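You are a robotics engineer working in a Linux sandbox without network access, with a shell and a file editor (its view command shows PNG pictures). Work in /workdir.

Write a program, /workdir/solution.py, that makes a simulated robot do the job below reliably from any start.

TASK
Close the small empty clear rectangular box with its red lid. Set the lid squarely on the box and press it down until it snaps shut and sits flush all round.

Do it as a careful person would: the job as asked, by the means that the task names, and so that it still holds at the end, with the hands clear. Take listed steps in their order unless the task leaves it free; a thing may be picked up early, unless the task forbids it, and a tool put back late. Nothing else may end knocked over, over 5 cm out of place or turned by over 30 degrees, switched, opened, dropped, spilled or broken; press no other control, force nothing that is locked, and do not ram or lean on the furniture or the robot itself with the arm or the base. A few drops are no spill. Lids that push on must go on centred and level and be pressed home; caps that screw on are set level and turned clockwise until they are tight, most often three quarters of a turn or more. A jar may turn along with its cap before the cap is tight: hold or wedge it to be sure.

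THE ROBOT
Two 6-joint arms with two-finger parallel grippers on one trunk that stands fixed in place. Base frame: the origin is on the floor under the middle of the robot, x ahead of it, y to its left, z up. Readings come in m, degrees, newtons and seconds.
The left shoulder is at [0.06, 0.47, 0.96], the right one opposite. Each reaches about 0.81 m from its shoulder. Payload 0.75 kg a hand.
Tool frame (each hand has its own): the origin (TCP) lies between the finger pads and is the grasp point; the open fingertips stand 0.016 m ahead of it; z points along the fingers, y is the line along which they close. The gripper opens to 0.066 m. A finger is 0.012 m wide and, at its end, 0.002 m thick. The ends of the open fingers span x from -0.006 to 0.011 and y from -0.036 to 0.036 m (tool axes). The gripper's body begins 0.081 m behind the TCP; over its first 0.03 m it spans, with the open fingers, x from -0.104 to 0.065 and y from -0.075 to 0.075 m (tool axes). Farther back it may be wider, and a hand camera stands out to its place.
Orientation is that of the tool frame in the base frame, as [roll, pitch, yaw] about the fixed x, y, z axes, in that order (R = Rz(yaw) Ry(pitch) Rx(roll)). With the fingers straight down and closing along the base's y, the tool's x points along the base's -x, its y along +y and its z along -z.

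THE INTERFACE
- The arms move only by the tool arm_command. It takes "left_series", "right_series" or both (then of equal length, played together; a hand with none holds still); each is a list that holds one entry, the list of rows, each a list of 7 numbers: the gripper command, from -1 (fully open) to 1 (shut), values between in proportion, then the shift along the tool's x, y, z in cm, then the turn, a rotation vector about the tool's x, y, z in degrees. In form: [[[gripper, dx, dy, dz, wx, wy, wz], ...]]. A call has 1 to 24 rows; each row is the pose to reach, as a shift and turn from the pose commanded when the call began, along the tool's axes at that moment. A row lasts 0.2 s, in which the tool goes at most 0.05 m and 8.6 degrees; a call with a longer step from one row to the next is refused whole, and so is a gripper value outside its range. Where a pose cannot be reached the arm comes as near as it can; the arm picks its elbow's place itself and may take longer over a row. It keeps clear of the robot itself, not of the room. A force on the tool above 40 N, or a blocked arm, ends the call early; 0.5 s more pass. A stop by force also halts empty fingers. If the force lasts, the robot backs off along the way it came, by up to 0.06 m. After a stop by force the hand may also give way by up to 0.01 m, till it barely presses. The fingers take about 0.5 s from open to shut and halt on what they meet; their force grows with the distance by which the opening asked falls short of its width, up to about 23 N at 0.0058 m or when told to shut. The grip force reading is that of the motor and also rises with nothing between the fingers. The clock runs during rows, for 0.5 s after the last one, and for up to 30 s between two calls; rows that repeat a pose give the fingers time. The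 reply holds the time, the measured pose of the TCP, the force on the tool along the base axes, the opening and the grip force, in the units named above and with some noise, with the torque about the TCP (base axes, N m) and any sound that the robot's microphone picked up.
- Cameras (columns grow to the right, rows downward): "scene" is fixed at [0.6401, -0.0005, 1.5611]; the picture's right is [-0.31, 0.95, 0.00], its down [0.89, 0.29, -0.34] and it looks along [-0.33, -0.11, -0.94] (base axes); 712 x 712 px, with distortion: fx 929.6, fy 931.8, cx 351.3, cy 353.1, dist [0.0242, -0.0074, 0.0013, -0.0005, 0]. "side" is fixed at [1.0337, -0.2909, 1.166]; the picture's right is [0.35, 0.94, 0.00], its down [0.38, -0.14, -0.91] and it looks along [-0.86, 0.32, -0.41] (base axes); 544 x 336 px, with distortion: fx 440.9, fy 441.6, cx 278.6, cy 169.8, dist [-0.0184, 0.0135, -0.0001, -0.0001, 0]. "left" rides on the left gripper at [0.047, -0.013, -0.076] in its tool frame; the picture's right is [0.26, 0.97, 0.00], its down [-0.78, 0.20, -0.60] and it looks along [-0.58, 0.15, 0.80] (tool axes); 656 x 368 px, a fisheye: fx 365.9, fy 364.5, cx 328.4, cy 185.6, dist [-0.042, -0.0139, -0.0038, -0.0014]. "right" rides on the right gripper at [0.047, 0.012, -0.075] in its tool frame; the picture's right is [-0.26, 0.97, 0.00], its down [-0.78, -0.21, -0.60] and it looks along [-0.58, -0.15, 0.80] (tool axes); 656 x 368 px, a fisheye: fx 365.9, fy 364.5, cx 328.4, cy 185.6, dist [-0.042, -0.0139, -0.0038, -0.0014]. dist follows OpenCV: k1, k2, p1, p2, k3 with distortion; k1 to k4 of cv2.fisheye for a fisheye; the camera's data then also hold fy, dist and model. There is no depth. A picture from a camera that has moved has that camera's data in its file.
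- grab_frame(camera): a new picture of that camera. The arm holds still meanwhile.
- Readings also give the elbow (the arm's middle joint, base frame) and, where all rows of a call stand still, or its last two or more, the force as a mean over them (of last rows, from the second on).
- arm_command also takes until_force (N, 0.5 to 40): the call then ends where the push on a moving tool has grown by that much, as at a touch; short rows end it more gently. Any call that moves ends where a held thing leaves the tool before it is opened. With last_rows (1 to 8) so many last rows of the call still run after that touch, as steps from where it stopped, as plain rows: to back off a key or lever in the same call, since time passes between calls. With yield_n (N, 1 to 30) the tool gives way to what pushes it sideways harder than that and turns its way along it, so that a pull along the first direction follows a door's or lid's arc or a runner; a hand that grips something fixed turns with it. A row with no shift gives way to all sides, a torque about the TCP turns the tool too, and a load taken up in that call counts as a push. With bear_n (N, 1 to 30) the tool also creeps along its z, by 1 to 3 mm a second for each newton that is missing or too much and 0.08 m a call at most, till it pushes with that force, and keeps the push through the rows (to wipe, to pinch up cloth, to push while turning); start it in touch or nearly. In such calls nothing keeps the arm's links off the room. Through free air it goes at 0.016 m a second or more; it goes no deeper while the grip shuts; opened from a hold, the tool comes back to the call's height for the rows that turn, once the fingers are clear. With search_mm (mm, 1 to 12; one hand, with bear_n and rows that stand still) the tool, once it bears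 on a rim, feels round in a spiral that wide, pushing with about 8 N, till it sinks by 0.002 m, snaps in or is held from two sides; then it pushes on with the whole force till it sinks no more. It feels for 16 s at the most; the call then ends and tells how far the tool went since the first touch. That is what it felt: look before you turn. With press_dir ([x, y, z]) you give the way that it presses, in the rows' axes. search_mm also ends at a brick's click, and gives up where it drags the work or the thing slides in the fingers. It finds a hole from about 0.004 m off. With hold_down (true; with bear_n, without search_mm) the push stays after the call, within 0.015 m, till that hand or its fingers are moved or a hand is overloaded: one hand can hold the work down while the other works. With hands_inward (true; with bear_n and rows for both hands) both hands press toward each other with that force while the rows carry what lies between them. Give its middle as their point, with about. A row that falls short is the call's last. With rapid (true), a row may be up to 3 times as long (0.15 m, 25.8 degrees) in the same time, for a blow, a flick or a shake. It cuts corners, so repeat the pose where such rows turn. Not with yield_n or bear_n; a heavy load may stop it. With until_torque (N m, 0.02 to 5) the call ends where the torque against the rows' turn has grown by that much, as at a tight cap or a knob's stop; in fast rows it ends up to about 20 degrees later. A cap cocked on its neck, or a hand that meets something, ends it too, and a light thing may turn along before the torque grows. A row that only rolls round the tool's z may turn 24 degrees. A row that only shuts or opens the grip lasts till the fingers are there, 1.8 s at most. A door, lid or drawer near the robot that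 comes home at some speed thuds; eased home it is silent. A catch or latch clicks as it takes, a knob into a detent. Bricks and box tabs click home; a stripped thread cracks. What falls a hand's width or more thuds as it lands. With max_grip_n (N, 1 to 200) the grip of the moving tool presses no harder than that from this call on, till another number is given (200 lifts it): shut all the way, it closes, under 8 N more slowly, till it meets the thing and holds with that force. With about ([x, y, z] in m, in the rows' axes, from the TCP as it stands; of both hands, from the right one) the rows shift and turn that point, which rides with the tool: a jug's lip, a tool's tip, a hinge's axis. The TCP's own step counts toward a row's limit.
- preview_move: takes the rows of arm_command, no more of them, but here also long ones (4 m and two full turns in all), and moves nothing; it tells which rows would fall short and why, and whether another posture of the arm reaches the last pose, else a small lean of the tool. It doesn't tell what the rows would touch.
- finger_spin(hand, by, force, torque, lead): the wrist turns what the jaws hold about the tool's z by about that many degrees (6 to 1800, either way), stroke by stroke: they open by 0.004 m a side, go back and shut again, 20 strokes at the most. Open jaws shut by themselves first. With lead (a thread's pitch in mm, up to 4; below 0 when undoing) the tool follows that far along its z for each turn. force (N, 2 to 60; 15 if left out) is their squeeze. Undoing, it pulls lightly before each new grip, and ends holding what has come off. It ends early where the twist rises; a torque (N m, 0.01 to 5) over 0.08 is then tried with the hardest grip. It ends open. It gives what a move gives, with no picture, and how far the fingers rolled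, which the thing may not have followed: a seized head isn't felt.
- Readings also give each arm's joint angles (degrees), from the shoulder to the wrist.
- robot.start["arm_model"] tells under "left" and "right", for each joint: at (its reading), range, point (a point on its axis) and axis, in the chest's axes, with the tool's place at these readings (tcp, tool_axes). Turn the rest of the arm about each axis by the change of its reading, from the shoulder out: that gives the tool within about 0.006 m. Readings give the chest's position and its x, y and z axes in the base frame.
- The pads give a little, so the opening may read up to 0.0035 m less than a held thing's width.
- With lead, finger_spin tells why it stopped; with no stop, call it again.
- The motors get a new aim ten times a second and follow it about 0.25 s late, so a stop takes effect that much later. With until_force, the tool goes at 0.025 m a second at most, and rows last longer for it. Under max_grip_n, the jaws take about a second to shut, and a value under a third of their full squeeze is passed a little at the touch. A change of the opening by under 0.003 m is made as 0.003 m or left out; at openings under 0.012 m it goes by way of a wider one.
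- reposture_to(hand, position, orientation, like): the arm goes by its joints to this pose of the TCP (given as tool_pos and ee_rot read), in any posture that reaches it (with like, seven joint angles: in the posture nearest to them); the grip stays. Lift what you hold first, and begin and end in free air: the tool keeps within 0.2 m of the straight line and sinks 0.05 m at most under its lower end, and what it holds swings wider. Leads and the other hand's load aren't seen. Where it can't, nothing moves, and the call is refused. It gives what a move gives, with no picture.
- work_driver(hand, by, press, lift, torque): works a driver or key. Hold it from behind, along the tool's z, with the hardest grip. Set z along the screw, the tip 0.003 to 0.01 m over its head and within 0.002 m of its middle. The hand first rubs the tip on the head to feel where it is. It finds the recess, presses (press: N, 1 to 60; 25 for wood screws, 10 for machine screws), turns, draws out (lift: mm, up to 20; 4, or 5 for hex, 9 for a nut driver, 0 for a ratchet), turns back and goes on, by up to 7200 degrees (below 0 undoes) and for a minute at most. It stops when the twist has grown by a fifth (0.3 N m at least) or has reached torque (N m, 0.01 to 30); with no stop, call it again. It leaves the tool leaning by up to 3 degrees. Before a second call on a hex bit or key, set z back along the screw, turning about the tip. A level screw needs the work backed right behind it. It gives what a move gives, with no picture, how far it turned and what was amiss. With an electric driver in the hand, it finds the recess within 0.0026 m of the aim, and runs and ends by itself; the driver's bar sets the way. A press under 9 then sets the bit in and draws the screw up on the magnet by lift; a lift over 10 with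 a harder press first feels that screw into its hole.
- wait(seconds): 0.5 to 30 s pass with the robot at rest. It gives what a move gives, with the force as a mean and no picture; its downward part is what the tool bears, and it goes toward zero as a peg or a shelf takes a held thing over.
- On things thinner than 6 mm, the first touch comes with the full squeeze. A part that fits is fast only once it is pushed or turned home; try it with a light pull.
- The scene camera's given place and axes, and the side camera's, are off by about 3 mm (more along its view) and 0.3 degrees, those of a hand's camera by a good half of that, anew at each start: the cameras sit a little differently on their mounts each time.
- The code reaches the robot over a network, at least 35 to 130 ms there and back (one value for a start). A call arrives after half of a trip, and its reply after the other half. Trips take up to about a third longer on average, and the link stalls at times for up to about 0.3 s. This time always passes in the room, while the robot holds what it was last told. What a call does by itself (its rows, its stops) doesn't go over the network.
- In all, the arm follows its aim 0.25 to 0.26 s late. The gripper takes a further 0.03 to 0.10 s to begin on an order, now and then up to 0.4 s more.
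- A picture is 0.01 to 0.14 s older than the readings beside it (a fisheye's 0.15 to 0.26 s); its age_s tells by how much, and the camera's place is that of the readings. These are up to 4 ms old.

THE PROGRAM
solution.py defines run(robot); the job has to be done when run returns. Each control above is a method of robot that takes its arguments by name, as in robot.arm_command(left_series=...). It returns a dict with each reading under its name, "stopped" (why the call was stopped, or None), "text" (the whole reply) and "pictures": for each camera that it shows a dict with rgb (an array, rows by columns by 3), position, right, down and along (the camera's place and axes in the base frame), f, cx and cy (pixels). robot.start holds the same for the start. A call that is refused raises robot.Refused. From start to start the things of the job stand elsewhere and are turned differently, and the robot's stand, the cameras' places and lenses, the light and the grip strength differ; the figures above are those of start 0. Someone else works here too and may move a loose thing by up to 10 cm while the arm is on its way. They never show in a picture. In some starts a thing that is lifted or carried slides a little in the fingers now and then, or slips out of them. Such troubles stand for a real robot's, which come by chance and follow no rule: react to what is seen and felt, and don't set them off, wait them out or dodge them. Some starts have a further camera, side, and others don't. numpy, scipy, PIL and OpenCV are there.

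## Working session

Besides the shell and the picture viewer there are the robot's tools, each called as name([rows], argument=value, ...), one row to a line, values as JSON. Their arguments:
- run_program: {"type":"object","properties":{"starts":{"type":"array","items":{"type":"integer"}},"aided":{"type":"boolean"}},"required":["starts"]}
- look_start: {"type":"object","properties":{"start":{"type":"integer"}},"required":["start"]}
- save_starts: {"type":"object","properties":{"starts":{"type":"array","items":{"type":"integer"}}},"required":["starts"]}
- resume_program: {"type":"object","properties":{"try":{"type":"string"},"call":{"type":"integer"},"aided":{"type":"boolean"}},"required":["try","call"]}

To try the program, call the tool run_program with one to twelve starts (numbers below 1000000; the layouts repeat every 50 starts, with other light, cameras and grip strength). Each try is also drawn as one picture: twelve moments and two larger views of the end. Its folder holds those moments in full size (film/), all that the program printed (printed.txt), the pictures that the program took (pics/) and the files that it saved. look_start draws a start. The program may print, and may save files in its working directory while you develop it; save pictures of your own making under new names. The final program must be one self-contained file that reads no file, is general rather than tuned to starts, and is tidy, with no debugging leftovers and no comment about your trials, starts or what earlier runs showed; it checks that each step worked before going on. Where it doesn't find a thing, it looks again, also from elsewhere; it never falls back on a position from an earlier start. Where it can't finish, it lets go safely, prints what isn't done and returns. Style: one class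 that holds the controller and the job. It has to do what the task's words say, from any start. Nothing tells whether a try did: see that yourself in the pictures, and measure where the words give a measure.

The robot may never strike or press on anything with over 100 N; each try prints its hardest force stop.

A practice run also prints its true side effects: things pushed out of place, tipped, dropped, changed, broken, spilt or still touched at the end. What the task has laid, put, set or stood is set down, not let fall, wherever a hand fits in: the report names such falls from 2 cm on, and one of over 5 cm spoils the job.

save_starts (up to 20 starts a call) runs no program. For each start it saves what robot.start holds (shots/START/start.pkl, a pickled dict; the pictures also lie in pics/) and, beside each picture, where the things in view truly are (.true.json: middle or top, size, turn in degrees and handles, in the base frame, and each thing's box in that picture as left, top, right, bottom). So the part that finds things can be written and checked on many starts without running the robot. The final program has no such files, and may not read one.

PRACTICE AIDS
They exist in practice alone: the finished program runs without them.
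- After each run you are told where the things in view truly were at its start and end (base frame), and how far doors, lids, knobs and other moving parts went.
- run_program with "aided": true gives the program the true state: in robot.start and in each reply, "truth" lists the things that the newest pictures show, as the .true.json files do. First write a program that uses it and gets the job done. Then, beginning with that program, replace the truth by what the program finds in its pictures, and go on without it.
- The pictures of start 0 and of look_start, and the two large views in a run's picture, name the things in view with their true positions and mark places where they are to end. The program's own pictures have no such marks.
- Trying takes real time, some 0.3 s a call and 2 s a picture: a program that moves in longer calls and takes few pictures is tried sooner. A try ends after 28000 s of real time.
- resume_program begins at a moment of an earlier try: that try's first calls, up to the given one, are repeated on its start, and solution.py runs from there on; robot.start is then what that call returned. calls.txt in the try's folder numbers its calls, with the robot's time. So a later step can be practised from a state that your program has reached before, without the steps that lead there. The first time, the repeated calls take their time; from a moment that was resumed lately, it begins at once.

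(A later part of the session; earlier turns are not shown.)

```bash
cd /workdir && wc -l core.py && sed -n 1,340p core.py
```

```text
1018 core.py
"""Close the clear box with its red lid.

The lid is wider than the gripper opens, so it is pinched by the edges of one of its end tabs.
Poses are 4 x 4 matrices in metres; small differences between poses are in mm and degrees.
"""
import itertools
from contextlib import suppress
from operator import itemgetter
from types import SimpleNamespace

import cv2
import numpy as np
from numpy.linalg import inv, norm
from scipy.ndimage import gaussian_filter
from scipy.spatial import ConvexHull
from scipy.spatial.transform import Rotation


def pose(shift=(0, 0, 0), turn=(0, 0, 0)):
    """The pose with this origin and this rotation vector."""
    matrix = np.eye(4)
    matrix[:3, :3] = cv2.Rodrigues(np.radians(np.array(turn, float)))[0]
    matrix[:3, 3] = shift
    return matrix


def apply(matrix, points):
    return np.asarray(points) @ matrix[:3, :3].T + matrix[:3, 3]


def unit(vectors):
    return vectors / norm(vectors, axis=-1, keepdims=True)


def between(start, end):
    """The shift and the turn, in the outer frame's axes, that lead from one pose to another."""
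    turn = Rotation.from_matrix(end[:3, :3] @ start[:3, :3].T).as_rotvec(degrees=True)
    return np.r_[1000 * (end[:3, 3] - start[:3, 3]), turn]


def moved(start, step):
    """The pose that such a shift and turn lead to."""
    return pose(start[:3, 3] + np.asarray(step[:3]) / 1000, step[3:]) @ pose(-start[:3, 3]) @ start


def raised(start, height):
    return pose((0, 0, height)) @ start


def levelled(start, height=None):
    """The level pose that has the same place and heading, at another height if one is given."""
    place = start[:3, 3] if height is None else (*start[:2, 3], height)
    return pose(place, (0, 0, np.degrees(np.arctan2(start[1, 0], start[0, 0]))))


def tilt(matrix):
    return np.degrees(np.arccos(np.clip(matrix[2, 2], -1, 1)))


def ring(length, width, radius, height, spacing):
    """Points round a level rounded rectangle, and their outward directions."""
    a, b, arc = length / 2 - radius, width / 2 - radius, radius * np.pi / 2
    count = round((a + b + arc) / spacing)
    run = (np.arange(count) + 0.5) * (a + b + arc) / count
    angle = np.clip((run - b) / radius, 0, np.pi / 2)
    out = np.c_[np.cos(angle), np.sin(angle), np.zeros(count)]
    points = np.c_[a - np.maximum(run - b - arc, 0), np.minimum(run, b), np.full(count, height)]
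    return [np.vstack([q, q[::-1] * [-1, 1, 1], q * [-1, -1, 1], q[::-1] * [1, -1, 1]])
            for q in (points + radius * out, out)]


class BoxCloser:
    # The lid's frame lies in the middle of its skirt's lower edge, x along its length.
    LID = (0.170, 0.098, 0.030)
    LID_HEIGHT, LID_FLOOR, TAB_DROP, TAB_WIDTH = 0.017, 0.013, 0.010, 0.050
    # The box's frame is that of a lid lying loose in its seat. The rim is a round bead.
    RIM, RIM_HEIGHT, BEAD = (0.157, 0.085, 0.0235), 0.0055, (0.0025, 0.0035)
    SEAT_HEIGHT = 0.052
    # The lid is carried, and its held end hooked over the rim, with its far end raised by this angle.
    LEAN = 10

    # The corners of a fingertip in the tool's frame, and the tool with its fingers down.
    TIP_FRONT, TIP_REAR = np.array([-0.0013, 0, 0.016]), np.array([0.009, 0, 0.016])
    OPEN, AJAR, SHUT = -1.0, -0.85, 1.0
    DOWN, ABOUT_FACE = pose(turn=(0, 180, 0)), pose(turn=(0, 0, 180))
    # How far each joint stops short of its aim, going down and going up, and how much that may differ.
    LAG, LAG_RANGE = np.array([[-0.15, -1.6, -0.1, 0, -0.5, 0], [0.15, 0.7, 0.5, 0, -0.1, 0]]), (0.5, 1.3, 1.2, 2, 2, 2)
    PITCHES = (26, 22, 18, 14, 10)
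    SAFE_HEIGHT, HAND_OVER_COST = 0.22, 3
    MIDDLE = np.array([0.45, 0, 0])  # Both hands reach well here.
    # The hand's camera, and the (x, z) that it has to stay ahead of or above: the robot's own platform.
    LENS, PLATFORM = np.array([0.047, 0, -0.075]), (0.195, 0.845)
    # Points up the front and rear edges of both fingers when they are ajar, the four tips first.
    FINGERS = np.array([(x + run * dx, side * (0.03 + run * dy), 0.016 - run) for run in np.arange(0, 0.06, 0.005)
                        for x, dx, dy in ((-0.0013, -0.18, 0), (0.009, 0.235, 0.32)) for side in (1, -1)])

    def __init__(self, robot):
        self.robot, self.reading = robot, robot.start
        self.arms = [self.make_arm(name) for name in ("right", "left")]
        self.lid_parts = self.make_lid()
        self.table = self.box = self.lid = self.spot = self.holder = None
        self.placed = self.snapped = self.box_stayed = False
        self.pulls = self.troubles = self.hitches = 0

    def call(self, control, **arguments):
        try:
            reply = getattr(self.robot, control)(**arguments)
        except self.robot.Refused as refusal:
            raise RuntimeError(f"a call was refused: {refusal}") from refusal
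        self.snapped |= any(line.startswith("heard") and "snap" in line for line in reply["text"].splitlines())
        return reply

    # ---- Arms ----

    def make_arm(self, name):
        model, used = self.reading["arm_model"][name], [0, 1, 3, 4, 5, 6]
        chest = np.array(self.reading["chest position"])
        home = pose(chest + model["tcp"], Rotation.from_matrix(np.transpose(model["tool_axes"])).as_rotvec(degrees=True))
        arm = SimpleNamespace(
            name=name, used=used, home=home, zero=np.array(model["at"])[used], limits=np.array(model["range"])[used],
            points=np.array(model["point"])[used] + chest, axes=unit(np.array(model["axis"])[used]),
            lag=self.LAG.copy(), way=np.zeros(6, int), offsets=np.zeros(6), bias=np.eye(4), mount=None,
            grip=self.OPEN, held=None, setbacks=[], knocks=[])
        arm.aim = self.read_pose(arm)
        return arm

    def read_pose(self, arm):
        turn = Rotation.from_euler("xyz", self.reading[arm.name + "_ee_rot"], degrees=True)
        return pose(self.reading[arm.name + "_tool_pos"], turn.as_rotvec(degrees=True))

    def tool(self, arm):
        """Where the tool is: its reading, put right by what the cameras have shown."""
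        return self.forward(arm, self.joints(arm) + arm.offsets)[0] @ arm.bias

    def calibrate(self, arm, tool):
        """Take this for the tool's true pose. Most of the difference is put down to the joints."""
        angles = self.joints(arm)
        read, jacobian = self.forward(arm, angles)
        weighted, prior = jacobian.T / np.repeat([4, 0.7], 3) ** 2, np.diag(np.array([1, 1, 1.5, 2.5, 2.5, 2.5]) ** -2)
        arm.offsets = np.linalg.solve(weighted @ jacobian + prior, weighted @ between(read, tool))
        arm.bias = inv(self.forward(arm, angles + arm.offsets)[0]) @ tool

    def joints(self, arm):
        angles = np.array(self.reading[arm.name + "_joint angles"])[arm.used]
        exact = self.inverse(arm, self.read_pose(arm), angles)
        return angles if exact is None else exact

    @staticmethod
    def forward(arm, angles):
        """The tool's pose at these joint angles, and its Jacobian."""
        link, axes, points = np.eye(4), [], []
        for axis, point, angle in zip(arm.axes, arm.points, angles - arm.zero):
            axes.append(link[:3, :3] @ axis)
            points.append(apply(link, point))
            turn = pose(turn=axis * angle)
            turn[:3, 3] = point - turn[:3, :3] @ point
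            link = link @ turn
        tool = link @ arm.home
        return tool, np.c_[np.radians(1000 * np.cross(axes, tool[:3, 3] - points)), axes].T

    @staticmethod
    def reach(arm, tool):
        """The way from the shoulder to the wrist."""
        return apply(tool @ inv(arm.home), arm.points[4]) - arm.points[1]

    def inverse(self, arm, goal, near=None):
        """Joint angles for a pose, or None. With no posture to be near to, the wrist bends down."""
        wrist = self.reach(arm, goal)
        if norm(wrist) > 0.61:
            return None
        angles = near
        if near is None:
            waist = np.degrees(np.arctan2(wrist[1], wrist[0]))
            heading = np.degrees(np.arctan2(-goal[1, 0], -goal[0, 0]))
            side = np.sign(arm.axes[0, 2])
            angles = np.array([side * waist, 20, 90, 0, 60, (side * (waist - heading) + 180) % 360 - 180])
        weights = np.array([1, 1, 1, 3, 3, 3])
        for _ in range(30):
            tool, jacobian = self.forward(arm, angles)
            error, jacobian = between(tool, goal) * weights, jacobian * weights[:, None]
            if norm(error) < 0.05:
                if near is None and angles[4] < 0:
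                    angles = (angles * [1, 1, 1, 1, -1, 1] + [180, 180, 180, 0, 180, 0]) % 360 - 180
                return angles if np.all((angles > arm.limits[:, 0]) & (angles < arm.limits[:, 1])) else None
            step = np.linalg.solve(jacobian.T @ jacobian + 0.01 * np.eye(6), jacobian.T @ error)
            angles = angles + step * min(1, 25 / abs(step).max())
        return None

    def send(self, arm, aims):
        """Command a series of tool poses, as they read."""
        rows = [arm.aim]
        for aim in aims:
            start, step = rows[-1], between(rows[-1], aim)
            count = int(max(norm(step[:3]) / 45, norm(step[3:]) / 8)) + 1
            rows += [moved(start, step * (k + 1) / count) for k in range(count)]
        for first in range(1, len(rows), 24):
            part = rows[first:first + 24]
            steps = [between(np.eye(4), inv(arm.aim) @ row) / [10, 10, 10, 1, 1, 1] for row in part]
            series = {arm.name + "_series": [[[arm.grip, *step.tolist()] for step in steps]]}
            self.reading = self.call("arm_command", **series)
            arm.aim = part[-1]
            if self.reading["stopped"]:
                arm.aim = self.read_pose(arm)
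                if "left the tool" not in self.reading["stopped"]:
                    arm.knocks.append(aims[-1])
                raise RuntimeError(f"the {arm.name} arm was stopped: {self.reading['stopped']}")

    @staticmethod
    def eased(count):
        """Parts of a way of so many strides, with a gentle start and end: the soft joints overshoot otherwise."""
        strides = np.r_[0.5, np.ones(count - 1), 0.4, 0.1]
        return np.cumsum(strides) / strides.sum()

    def follow(self, arm, postures, learn=False):
        """Pass through joint postures. Each joint is aimed past its goal by the lag that it has shown."""
        last, aims, each = self.joints(arm), [], np.arange(6)
        moving = abs(postures - last).max(0) > 0.05
        for posture in postures:
            arm.way = np.where(moving, posture > last, arm.way)
            aimed, last = posture + arm.lag[arm.way, each], posture
            aims.append(self.forward(arm, aimed)[0])
        self.send(arm, aims + aims[-1:])
        if learn:
            change = np.clip(last - self.joints(arm), -1.5, 1.5)
            arm.lag[arm.way[:3], each[:3]] += (change * moving)[:3]
            arm.lag[:, 3:] += 0.4 * change[3:]
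            arm.lag = np.clip(arm.lag, self.LAG - self.LAG_RANGE, self.LAG + self.LAG_RANGE)

    def move(self, arm, goal, stride=20, about=np.eye(4), learn=False):
        """Move a frame that rides with the tool straight to a pose, at most stride mm a row."""
        start = self.tool(arm) @ about
        step, postures = between(start, goal), [self.joints(arm) + arm.offsets]
        for part in self.eased(int(max(norm(step[:3]), 5 * norm(step[3:])) / stride) + 1):
            postures.append(self.inverse(arm, moved(start, step * part) @ inv(arm.bias @ about), postures[-1]))
            if postures[-1] is None:
                raise RuntimeError(f"the {arm.name} arm cannot reach along that way")
        self.follow(arm, postures[1:] - arm.offsets, learn)

    def settle(self, arm, goal, tolerance, stride=10, about=np.eye(4), tries=5):
        """Move until the frame is within so many mm of the pose; returns what is left."""
        for _ in range(tries):
            self.move(arm, goal, stride, about, learn=True)
            error = between(self.tool(arm) @ about, goal)
            left = np.hypot(norm(error[:3]), norm(error[3:]))
            if left < tolerance:
                break
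        if left > 10:
            raise RuntimeError(f"something holds the {arm.name} arm back")
        return left

    def aloft(self, arm, tool):
        """The pose above this one at a safe height, drawn in if the arm would be stretched there."""
        height = 0.96 if self.table is None else self.table + self.SAFE_HEIGHT
        tool = raised(tool, max(0, height - tool[2, 3]))
        wrist = self.reach(arm, tool)
        return pose(unit(wrist) * min(0, 0.56 - norm(wrist))) @ tool

    def travel(self, arm, goal):
        """Take an empty hand to a pose by way of a safe height, and open it there."""
        arm.offsets, arm.bias = np.zeros(6), np.eye(4)
        here, above = self.tool(arm), self.aloft(arm, goal)
        if self.aloft(arm, here)[2, 3] > here[2, 3] + 0.02:
            self.move(arm, self.aloft(arm, here), 30)
        start, end, arm.grip = self.joints(arm), self.inverse(arm, above), self.OPEN
        if end is None:
            raise RuntimeError(f"the {arm.name} arm cannot reach that place")
        self.follow(arm, start + np.outer(self.eased(int(abs(end - start).max() / 5) + 1), end - start))
        if not np.allclose(above, goal):
            self.move(arm, goal, 25)

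    def park(self, arm):
        goal = pose((0.33, 0.96 * arm.points[1, 1], 1.02)) @ self.DOWN
        if norm(between(self.tool(arm), goal)[:3]) > 40:
            self.travel(arm, goal)

    def free_arms(self):
        return [arm for arm in self.arms if arm is not self.holder]

    def park_arms(self):
        for arm in self.free_arms():
            self.park(arm)

    def swing(self, arm, angle):
        """Turn the whole arm outward about its base."""
        turn = np.eye(6)[0] * angle * np.sign(arm.points[1, 1] * arm.axes[0, 2])
        self.follow(arm, self.joints(arm) + np.outer(self.eased(round(abs(angle) / 2.5)), turn))

    def set_grip(self, arm, grip):
        arm.grip = grip
        self.send(arm, [arm.aim] * 5)

    def holds_tab(self, arm):
        return -0.0035 < self.reading[arm.name + "_finger_gap"] - self.TAB_WIDTH < 0.0005

    # ---- Pictures ----

    def look(self, camera):
        """A new picture; a hand's camera is placed by the corrected tool pose."""
        view = self.make_view(self.call("grab_frame", camera=camera)["pictures"][camera])
        for arm in self.arms:
            if arm.name == camera:
                view.pose = inv(self.read_pose(arm)) @ view.pose
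                if arm.mount is None and arm.grip == self.OPEN:
                    tips = self.fit(view, np.eye(4), self.finger_outline, self.dark_edges, (22, 12, 6, 3, 3), (3, 0.15))
                    arm.mount = inv(tips.pose) if tips.share > 0.8 else None
                view.pose = (np.eye(4) if arm.mount is None else arm.mount) @ view.pose
                self.mask_fingers(view, self.reading[camera + "_finger_gap"])
                view.pose = self.tool(arm) @ view.pose
        return view

    def mask_fingers(self, view, gap):
        runs = np.linspace(0, 4, 9)[:, None]
        for side in (1, -1):
            edges = [self.TIP_FRONT + runs * [-0.0036, 0, -0.02], self.TIP_REAR + runs * [0.0047, 0.0064 * side, -0.02]]
            finger = np.vstack([edges[0], edges[1] + [0, 0.002 * side, 0]]) + [0, side * gap / 2, 0]
            view.clear &= ~self.region(view, finger, 4)

    def region(self, view, points, margin):
        """The pixels that a convex thing covers, grown or shrunk by a margin."""
        mask = np.zeros(view.clear.shape, np.uint8)
        cv2.fillConvexPoly(mask, cv2.convexHull(self.project(view, points).round().astype(np.int32)), 1)
        return (cv2.dilate if margin > 0 else cv2.erode)(mask, np.ones((2 * abs(margin) + 1,) * 2)) > 0

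    def lid_colour(self, view, lid):
        """How much each pixel's colour is one that the lid shows in this picture; glare turns it pale."""
        red, green, blue = cv2.split(view.rgb)
        bins = np.clip([green / 12, (red - green) / 3 + 4, (green - blue) / 3 + 10], 0, 21).astype(int)
        bins, points = np.ravel_multi_index(bins, (22,) * 3), apply(lid, np.vstack(self.lid_parts))
        inside, around = self.region(view, points, -5), self.region(view, points, 60) & ~self.region(view, points, 16)
        own, other = (gaussian_filter(np.bincount(bins[mask & view.clear], minlength=22 ** 3).reshape(22, 22, 22) / 1.0, 0.7)
                      for mask in (inside, around))
        learnt = (own / (own + 2 * other + 0.5)).ravel()[bins] * (red - green > 12)
        return np.maximum(view.red, 0.3 * learnt).astype(np.float32)

    @staticmethod
    def make_view(picture):
        axes = Rotation.from_matrix(np.transpose([picture["right"], picture["down"], picture["along"]]))
        rgb = cv2.GaussianBlur(np.asarray(picture["rgb"], np.float32), (0, 0), 0.6)
        red, green, blue = cv2.split(rgb)
        off_hue = np.maximum(abs(green - blue) - 0.15 * (red - green), 0)  # Orange and pink are not the lid's red.
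```

```bash
cd /workdir && sed -n 340,700p core.py
```

```text
        off_hue = np.maximum(abs(green - blue) - 0.15 * (red - green), 0)  # Orange and pink are not the lid's red.
        fisheye = picture.get("model") == "fisheye"
        return SimpleNamespace(
            pose=pose(picture["position"], axes.as_rotvec(degrees=True)), rgb=rgb,
            least=0.6 if fisheye else 1,  # This much of an outline counts, even if less of it is in view.
            clear=np.pad(np.ones(np.array(red.shape) - 10, bool), 5),
            red=np.maximum(red - green - 2 * off_hue, 0) / (red + green + 25), blue=np.log(blue + 20), light=rgb.max(2),
            focal=np.array([picture["f"], picture.get("fy", picture["f"])]), centre=np.array([picture["cx"], picture["cy"]]),
            dist=np.array(picture.get("dist", np.zeros(5)), float), fisheye=fisheye)

    @staticmethod
    def project(view, points):
        x, y, z = np.moveaxis(apply(inv(view.pose), points), -1, 0)
        d = view.dist
        if view.fisheye:
            radius = np.hypot(x, y) + 1e-12
            angle = np.minimum(np.arctan2(radius, z), 1.3)
            gain = angle * np.polyval([*d[::-1], 1], angle ** 2) / radius
            u, v = x * gain, y * gain
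        else:
            x, y = np.clip([x, y] / np.maximum(z, 1e-3), -1, 1)
            square = x * x + y * y
            gain = np.polyval([d[4], d[1], d[0], 1], square) + 2 * (d[2] * y + d[3] * x)
            u, v = x * gain + d[3] * square, y * gain + d[2] * square
        return np.stack([u, v], -1) * view.focal + view.centre

    @staticmethod
    def sample(image, pixels):
        return cv2.remap(image, pixels.astype(np.float32), None, cv2.INTER_LINEAR, borderMode=cv2.BORDER_REPLICATE)

    @staticmethod
    def in_picture(view, pixels):
        columns, rows = np.moveaxis(np.clip(pixels, 0, np.array(view.clear.shape[::-1]) - 1).astype(int), -1, 0)
        return view.clear[rows, columns]

    # ---- Outlines: points as seen from an eye in the thing's frame, and the directions across them ----

    def make_lid(self):
        layers = [(0, 0)] + [(0.0035 * (1 - np.cos(a)), self.LID_HEIGHT - 0.0039 * (1 - np.sin(a)))
                             for a in np.radians([0, 30, 60, 90])]
        body = [ring(*(np.array(self.LID) - inset * np.array([2, 2, 1])), z, 0.004)[0] for inset, z in layers]
        end, side = self.LID[0] / 2, self.TAB_WIDTH / 2
        tab = np.array(list(itertools.product((end - 0.002, end), (-side, side), (-self.TAB_DROP, 0.012))))
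        return [np.vstack(body), tab, tab * [-1, 1, 1]]

    def lid_outline(self, eye):
        ahead = -unit(eye)
        right = unit(np.cross(ahead, [0.3, 0.5, 0.81]))

        def flat(points):
            return (points - eye) @ np.c_[right, np.cross(ahead, right)] / ((points - eye) @ ahead)[:, None]

        hulls = [ConvexHull(flat(part)) for part in self.lid_parts]
        points, normals = [], []
        for part, hull, spacing in zip(self.lid_parts, hulls, (0.004, 0.002, 0.002)):
            corners = part[hull.vertices]
            sides = np.roll(corners, -1, 0) - corners
            lengths = norm(np.cross(sides, unit(corners - eye)), axis=1)
            runs = np.r_[0, np.cumsum(lengths)]
            marks = np.arange(spacing / 2, runs[-1], spacing)
            k = np.searchsorted(runs, marks) - 1
            point = corners[k] + sides[k] * ((marks - runs[k]) / lengths[k])[:, None]
            normal = unit(np.cross(sides[k], point - eye))
            normal *= np.sign(np.sum(normal * (point - part.mean(0)), 1))[:, None]
            beside = np.c_[flat(point + 0.0005 * normal), np.ones(len(point))]
            free = np.all([(beside @ other.equations.T).max(1) > 0 for other in hulls], 0)
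            free &= (point[:, 2] > -1e-4) | (norm(eye) < 0.45)  # From high above, the tabs look dark rather than red.
            points.append(point[free])
            normals.append(normal[free])
        return np.vstack(points), np.vstack(normals)

    def box_outline(self, eye):
        points, out = ring(*self.RIM, self.RIM_HEIGHT, 0.003)
        return points, unit(np.cross(np.cross([0, 0, 1], out), points - eye))

    def finger_outline(self, eye):
        points, normals = [], []
        for side in (1, -1):
            front, rear = (corner + [0, 0.033 * side, 0] for corner in (self.TIP_FRONT, self.TIP_REAR))
            for start, edge in ((front, [-0.0036, 0, -0.02]), (front, rear - front), (rear, [0.0047, 0.0064 * side, -0.02])):
                normal = unit(np.cross(edge, start - eye))
                normal *= np.sign(normal @ (start - (front + rear) / 2 + [0, 0, 0.01]))
                points.append(start + np.outer(np.linspace(0.15, 0.85, 8), edge))
                normals.append(np.tile(normal, (8, 1)))
        return np.vstack(points), np.vstack(normals)

    # ---- Edge finders: read(image, d) gives the picture d pixels across each outline point ----

    @staticmethod
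    def peak(scores, offsets):
        k = np.clip(scores.argmax(1), 1, len(offsets) - 2)
        before, best, after = (scores[np.arange(len(k)), k + i] for i in (-1, 0, 1))
        fine = np.clip(0.5 * (after - before) / np.maximum(2 * best - before - after, 1e-6), -1, 1)
        return offsets[k] + fine * (offsets[1] - offsets[0]), best

    def red_edges(self, view, read, offsets, scale, normals):
        inner, inside, outside, outer = (read(view.lid, offsets + d) for d in (-3, -2, 2, 3))
        scores = (inside - outside) * (inner > 0.13) * (outer < 0.16) * (1 - 0.3 * abs(offsets) / offsets[-1])
        rough, found = offsets[scores.argmax(1)], scores.max(1) > 0.06
        colours = read(view.rgb, rough[:, None] + np.arange(-3, 3.1, 0.5))
        lid, beyond = colours[:, :2].mean(1, keepdims=True), colours[:, -2:].mean(1, keepdims=True)
        cover = np.sum((colours - beyond) * (lid - beyond), 2) / (np.sum((lid - beyond) ** 2, 2) + 1e-6)
        if found.any() and not view.fisheye:  # Something far darker than the lid may be an arm in front of it.
            found &= (beyond.max((1, 2)) > 0.4 * np.median(lid[found, 0, 0])) | (offsets[-1] < 6)
        return rough + (np.clip(cover, -0.1, 1.1).sum(1) - 6.5) / 2, found

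    def bead_edges(self, view, read, offsets, scale, normals):
        half = 1000 * (np.interp(abs(normals[:, 2]), (0, 1), self.BEAD) * scale)[:, None]
        blur = np.clip(0.3 * half, 1, 1.5)
        falls = [read(view.blue, offsets + side * (half - blur)) - read(view.blue, offsets + side * (half + blur))
                 for side in (1, -1)]
        offset, best = self.peak(np.sqrt(np.prod(np.clip(falls, 0, 0.12) + 0.01, 0)), offsets)
        return offset, best > 0.03

    def dark_edges(self, view, read, offsets, scale, normals):
        deep, inside, outside = (read(view.light, offsets + d) for d in (-4, -1.5, 1.5))
        darkest = inside.min(1, keepdims=True)
        offset, best = self.peak((outside - inside) / (darkest + 20) * np.minimum(1, (darkest + 40) / (deep + 1)), offsets)
        return offset, best > 0.25

    # ---- Finding things ----

    def fit(self, view, guess, outline, edges, reaches, slack):
        """Pull an outline onto the edges within so many pixels of it.

        slack is how far off the guess may be, as (mm, degrees) or for all six freedoms. Returns the pose,
        its information matrix and the share of the outline that lies on edges.
        """
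        place, prior = guess, np.diag(np.repeat(slack, 6 // len(slack)) ** -2.0)
        for reach in reaches:
            points, normals = outline(apply(inv(place), view.pose[:3, 3]))
            points, normals = apply(place, points), normals @ place[:3, :3].T
            pixels = self.project(view, points)
            across = self.project(view, points + normals / 1000) - pixels
            scale = norm(across, axis=1) + 1e-9
            across /= scale[:, None]

            def read(image, distance):
                return self.sample(image, pixels[:, None] + across[:, None] * distance[..., None])

            offset, found = edges(view, read, np.arange(-reach, reach + 0.1, 0.5), scale, normals)
            found &= self.in_picture(view, pixels + across * offset[:, None])
            jacobian = np.c_[normals, np.radians(1000 * np.cross(points - place[:3, 3], normals))] * scale[:, None]
            step, spread = np.zeros(6), max(0.4, reach / 5)
            for patience in (4, 2, 1, 1):
                weights = found / (spread ** 2 + ((offset - jacobian @ step) / patience) ** 2) / 1.5
                information = jacobian.T @ (jacobian * weights[:, None])
                step = np.linalg.solve(information + prior, jacobian.T @ (weights * offset) + prior @ between(place, guess))
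            place = moved(place, step)
        visible = max(self.in_picture(view, pixels).sum(), len(pixels) * view.least)
        share = np.sum(found & (abs(offset - jacobian @ step) < 1)) / visible
        return SimpleNamespace(pose=place, information=information, share=share)

    def fit_lid(self, view, guesses, reach=25, slack=(20, 10)):
        reaches = [r for r in (40, 25, 15, 8, 5) if r <= reach] + [3, 3]
        view.lid = view.red
        fits = [self.fit(view, guess, self.lid_outline, self.red_edges, reaches, slack) for guess in guesses]
        best = max(fits, key=lambda fit: fit.share)
        if best.share < 0.9 and view.fisheye:
            view.lid = self.lid_colour(view, best.pose)
            fits += [self.fit(view, guess, self.lid_outline, self.red_edges, reaches, slack) for guess in (best.pose, guesses[0])]
        return max(fits, key=lambda fit: fit.share)

    def search(self, view, image, shape, height, band):
        """Scored places for a level rounded rectangle that is bright in the image, or has a bright band for a rim."""
        cell, margin = 0.002, 45
        x, y = np.meshgrid(np.arange(0.1, 0.85, cell), np.arange(-0.5, 0.5, cell), indexing="ij")
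        pixels = self.project(view, np.stack([x, y, np.full_like(x, height)], -1))
        plan, seen = self.sample(cv2.GaussianBlur(image, (0, 0), 0.8), pixels), self.in_picture(view, pixels)
        falls = []
        for angle in np.arange(24) * np.pi / 12:
            shift = np.float32([[1, 0, -2.5 * np.sin(angle)], [0, 1, -2.5 * np.cos(angle)]])
            beside = cv2.warpAffine(plan, shift, plan.shape[::-1], borderMode=cv2.BORDER_REPLICATE)
            falls.append(np.tanh((plan - beside) / 0.05) * seen)
        if band:
            falls = [0.35 * a + 0.15 * b + 0.5 * np.minimum(a, b) for a, b in zip(falls, falls[12:] + falls[:12])]
        points, out = ring(*shape, 0, 0.007)
        rows, columns = np.array(plan.shape) - 2 * margin
        found = []
        for yaw in range(0, 180, 3):
            turn = pose(turn=(0, 0, yaw))
            cells = np.round(apply(turn, points)[:, :2] / cell).astype(int) + margin
            ways = np.round((np.arctan2(out[:, 1], out[:, 0]) + np.radians(yaw)) * 12 / np.pi).astype(int) % 24
            scores = sum(falls[way][i:i + rows, j:j + columns] for (i, j), way in zip(cells, ways)) / len(points)
            at = tuple(np.array(np.unravel_index(scores.argmax(), scores.shape)) + margin)
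            found.append((scores.max(), pose((x[at], y[at], height)) @ turn))
        return sorted(found, key=itemgetter(0), reverse=True)

    def find_lid(self, view):
        heights = np.arange(0.66, 0.87, 0.03) if self.table is None else self.table + np.array([0.02, 0.045, 0.07])
        shape, image = np.array(self.LID) - [0.005, 0.005, 0.0025], np.clip(view.red, 0.12, 0.3)
        _, place = max((self.search(view, image, shape, height, False)[0] for height in heights), key=itemgetter(0))
        place = raised(place, -self.LID_HEIGHT / 2)
        guesses = [place @ pose(turn=turn) for turn in ((0, 0, 0), (25, 0, 0), (-25, 0, 0), (0, 20, 0), (0, -20, 0))]
        for _ in range(2):
            leaning = self.fit_lid(view, guesses, 15, (30, 15))
            level = self.fit_lid(view, [place, levelled(leaning.pose)], 15, (30, 30, 30, 0.3, 0.3, 10))
            place, guesses = levelled(level.pose), [leaning.pose, level.pose]
        support = self.box if self.placed or self.snapped else self.spot
        rests = support is None or (level.share > 0.8 and abs(level.pose - support)[2, 3] < 0.009)
        lid = level if not view.fisheye and (rests or level.share > leaning.share - 0.05) else leaning
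        return lid.pose if lid.share > 0.55 and heights[0] - 0.04 < lid.pose[2, 3] < heights[-1] + 0.02 else None

    def find_box(self, view):
        slack, options = (15, 5) if view.fisheye else (10, 10, 6, 0.1, 0.1, 5), []
        view.clear &= view.red < 0.2
        for score, place in self.search(view, view.blue, self.RIM, self.table + self.SEAT_HEIGHT + self.RIM_HEIGHT, True)[:8]:
            box = self.fit(view, raised(place, -self.RIM_HEIGHT), self.box_outline, self.bead_edges, (8, 5, 3, 3), slack)
            options.append((score + box.share, box.pose))
        score, box = max(options, key=itemgetter(0))
        return box if score > 1.08 else None

    def correct(self, arm, supposed, seen):
        """Put the tool's pose right, as far as a fit tells where a thing that rides with it truly is."""
        tool, lever = self.tool(arm), np.eye(6)
        lever[:3, 3:] = np.radians(1000 * np.cross(np.eye(3), supposed[:3, 3] - tool[:3, 3])).T
        weight, prior = lever.T @ seen.information / 4, np.diag(np.array([20, 20, 6, 0.5, 0.5, 6]) ** -2)
        step = np.linalg.solve(weight @ lever + prior, weight @ between(supposed, seen.pose))
        self.calibrate(arm, moved(tool, step))

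    # ---- Planning ----

    def grasp(self, pitch, depth=0.0):
        """The tool's pose in the frame of a lid that it holds by the tab at -x.

        With no depth the fingertips end just above the tab's lower edge. Their front edges touch the
        skirt, and their front corners reach in under it, the farther the more the fingers lean.
        """
        turn = pose(turn=(0, -pitch, 0)) @ self.DOWN
        front, rear = apply(turn, [self.TIP_FRONT, self.TIP_REAR])
        below = min(0.006, self.TAB_DROP - (front[2] - rear[2])) + depth
        return pose((0.0002 * pitch - self.LID[0] / 2, 0, -below) - front) @ turn

    def hover(self, ahead, height, lean=LEAN):
        """The lid's pose in the box's frame, with the held end so far ahead of its place and above it."""
        end = self.LID[0] / 2
        return pose((ahead - end, 0, height), (0, -lean, 0)) @ pose((end, 0, 0))

    def carried(self, lid, lean=LEAN):
        return levelled(lid, self.box[2, 3] + 0.07) @ pose(turn=(0, -lean, 0))

    def strain(self, arm, tools):
        """How awkward a series of tool poses is for an arm; infinite if it cannot follow them."""
        worst, angles = 0, None
        for tool in tools:
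            angles = self.inverse(arm, tool, angles)
            ahead, above = apply(tool, self.LENS)[::2] - self.PLATFORM
            room = ahead + max(above, 0)
            if angles is None or angles[4] < 6 or angles[2] < 35 or room < 0:
                return np.inf
            excess = [(64 - angles[2]) / 11, (22 - angles[4]) / 7, (0.025 - room) / 0.012,
                      *(20 - (arm.limits[:, 1] - angles)) / 8, *(20 - (angles - arm.limits[:, 0])) / 8]
            setbacks = sum(norm(between(tool, place) * [1, 1, 0.5, 15, 15, 15]) < 60 for place in arm.setbacks)
            knocks = sum(norm(between(tool, place) * [1, 1, 0.5, 2, 2, 2]) < 70 for place in arm.knocks)
            worst = max(worst, np.sum(np.maximum(excess, 0) ** 2) + 2 * setbacks + 40 * knocks)
        return worst if worst < 80 else np.inf

    def grasp_depth(self, lid, pitch):
        """How deep the fingertips may go at a tab without meeting the table that the lid rests on."""
        lowest = apply(lid, np.vstack(self.lid_parts))[:, 2].min()
        floor = lowest if lowest < self.table + 0.02 else self.table
        return min(0.001 * (not self.lies_flat(lid)), apply(lid @ self.grasp(pitch), self.FINGERS[:4])[:, 2].min() - floor)

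    def gap_to_box(self, tool):
        """How far the fingers at this pose stay from the box's rim and the walls below it."""
        gaps = apply(inv(self.box) @ tool, self.FINGERS)[:, None] - ring(*self.RIM, self.RIM_HEIGHT, 0.004)[0]
        return norm(np.maximum(gaps, [-1, -1, 0]), axis=2).min() - self.BEAD[1]

    def leg(self, arm, grasp, start, *ends):
        """The strain of carrying the lid from one pose to others."""
        first, step = self.carried(start), between(self.carried(start), self.carried(ends[0]))
        way = [*ends, *(moved(first, step * part) for part in (1, 0.66, 0.33, 0)), start]
        return self.strain(arm, [lid @ grasp for lid in way]) + (step[5] / 150) ** 2

    def plan(self, arm, grasp, lid, limit=np.inf):
        """The cheapest way to the box with this hold: (cost, next pose of the lid, taker, taker's pitch)."""
        seats, hook = (self.box, self.box @ self.ABOUT_FACE), self.hover(-0.008, 0.007)
        best = min(((self.leg(arm, grasp, lid, seat, seat @ hook), seat, None, None) for seat in seats), key=itemgetter(0))
        other = self.arms[arm is self.arms[0]]
        places = [lid[:3, 3] + part * (self.box - lid)[:3, 3] for part in (0.45, 0.9)] + [self.MIDDLE]
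        for place, heading, lean in itertools.product(places, range(0, 360, 20), (self.LEAN, 0)):
            if min(best[0], limit) < self.HAND_OVER_COST:
                break
            meeting = self.carried(pose(place, (0, 0, heading)), lean)
            first = self.HAND_OVER_COST + self.leg(arm, grasp, lid, meeting)
            for seat, pitch in itertools.product(seats, self.PITCHES):
                cost = first + self.pitch_cost(pitch)
                if cost < min(best[0], limit):
                    cost += self.leg(other, self.grasp(pitch), meeting @ self.ABOUT_FACE, seat, seat @ hook)
                    best = min(best, (cost, meeting, other, pitch), key=itemgetter(0))
        return best

    @staticmethod
    def pitch_cost(pitch):
        return ((pitch - 23) / 7) ** 2

    def plan_pick(self):
        """The cheapest pick: (cost, arm, the lid's pose with the tab to take at -x, the fingers' pitch)."""
        best = (np.inf, None, None, None)
        for pitch, arm, lid in itertools.product(self.PITCHES, self.arms, (self.lid, self.lid @ self.ABOUT_FACE)):
            depth = self.grasp_depth(lid, pitch)
            grasp, way = self.grasp(pitch, depth), ((0, 0), (0.011, 0.006), (0.015, 0.025), (pitch / 750, 0.07))
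            tools = [lid @ pose((-back, 0, up)) @ grasp for back, up in way]
            excess = [-depth / 0.0012, (0.005 - min(map(self.gap_to_box, tools))) / 0.002, (150 - tilt(tools[0])) / 5]
            cost = self.strain(arm, tools) + self.pitch_cost(pitch) + np.sum(np.maximum(excess, 0) ** 2)
            if cost < best[0]:
                cost += self.plan(arm, grasp, lid, best[0] - cost)[0]
                best = min(best, (cost, arm, lid, pitch), key=itemgetter(0))
        return best

    def free_place(self, arm):
        """Where the held lid can be laid: where it was found, across the box or, failing these, right below."""
        lid, spot = self.tool(arm) @ arm.held, pose((0.01, 0, 0)) @ self.spot
        across = [self.box @ pose((0, 0, self.RIM_HEIGHT + self.BEAD[1]), (0, 0, angle)) for angle in (60, 90, 120)]
        taken = np.all(abs(apply(inv(self.box) @ spot, self.lid_parts[0])[:, :2]) < np.array(self.RIM[:2]) / 2, 1).any()
        over_box = norm((lid - self.box)[:2, 3]) < 0.09
        options = [(50, levelled(lid, (across[0] if over_box else spot)[2, 3]))]
        for extra, place in [(100 * taken, spot)] + [(5, place) for place in across]:
            for end in (place, place @ self.ABOUT_FACE):
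                options.append((extra + self.leg(arm, inv(arm.held), lid, end), end))
        return min(options, key=itemgetter(0))[1]

    def plan_touch(self, point):
        """The handier arm, its pose with the shut fingertips at a point, and a pose for looking at that point."""
        options = []
        for arm, pitch in itertools.product(self.free_arms(), (20, 27, 34)):
            reach = unit((point - arm.points[1]) * [1, 1, 0])
            turn = pose(turn=(0, 0, np.degrees(np.arctan2(reach[1], reach[0])))) @ pose(turn=(0, -pitch, 0)) @ self.DOWN
            tool = pose(point) @ turn @ pose(-self.TIP_REAR)
            cost = self.strain(arm, [tool, raised(tool, 0.06)]) + self.pitch_cost(pitch)
            options.append((cost, arm, tool, pose([0, 0, 0.07] - 0.003 * pitch * reach) @ tool))
        return min(options, key=itemgetter(0))[1:]

    # ---- Sighting ----

    def scout(self, finder):
        """Look for a thing with the free hands: from high above first, then from close by."""
        for arm in self.free_arms():
            found = None
            for outward in (0.06, 0.24):
                with suppress(RuntimeError):
                    self.travel(arm, pose((0.27, outward * np.sign(arm.points[1, 1]), 1.04)) @ self.DOWN)
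                    view = self.look(arm.name)
                    rough = finder(view)
                    if rough is not None:
                        self.travel(arm, pose(rough[:3, 3] - apply(view.pose, (0, 0, 0.28))) @ self.tool(arm))
                        view = self.look(arm.name)
                        found = finder(view)
                if found is not None:
                    break
            hand = self.tool(arm)[:3, 3]
            self.park(arm)
            if found is not None:  # A small lean is the hand's, not the thing's.
                turn = between(found, levelled(found))[3:] * (tilt(found) < 10)
                return pose(hand, turn) @ pose(-hand) @ found
        return None

    def locate_box(self, view, insist):
        """Take the box's place from the scene camera's picture; returns whether it is in there."""
        box = in_view = self.find_box(view)
        if box is None and insist:
```

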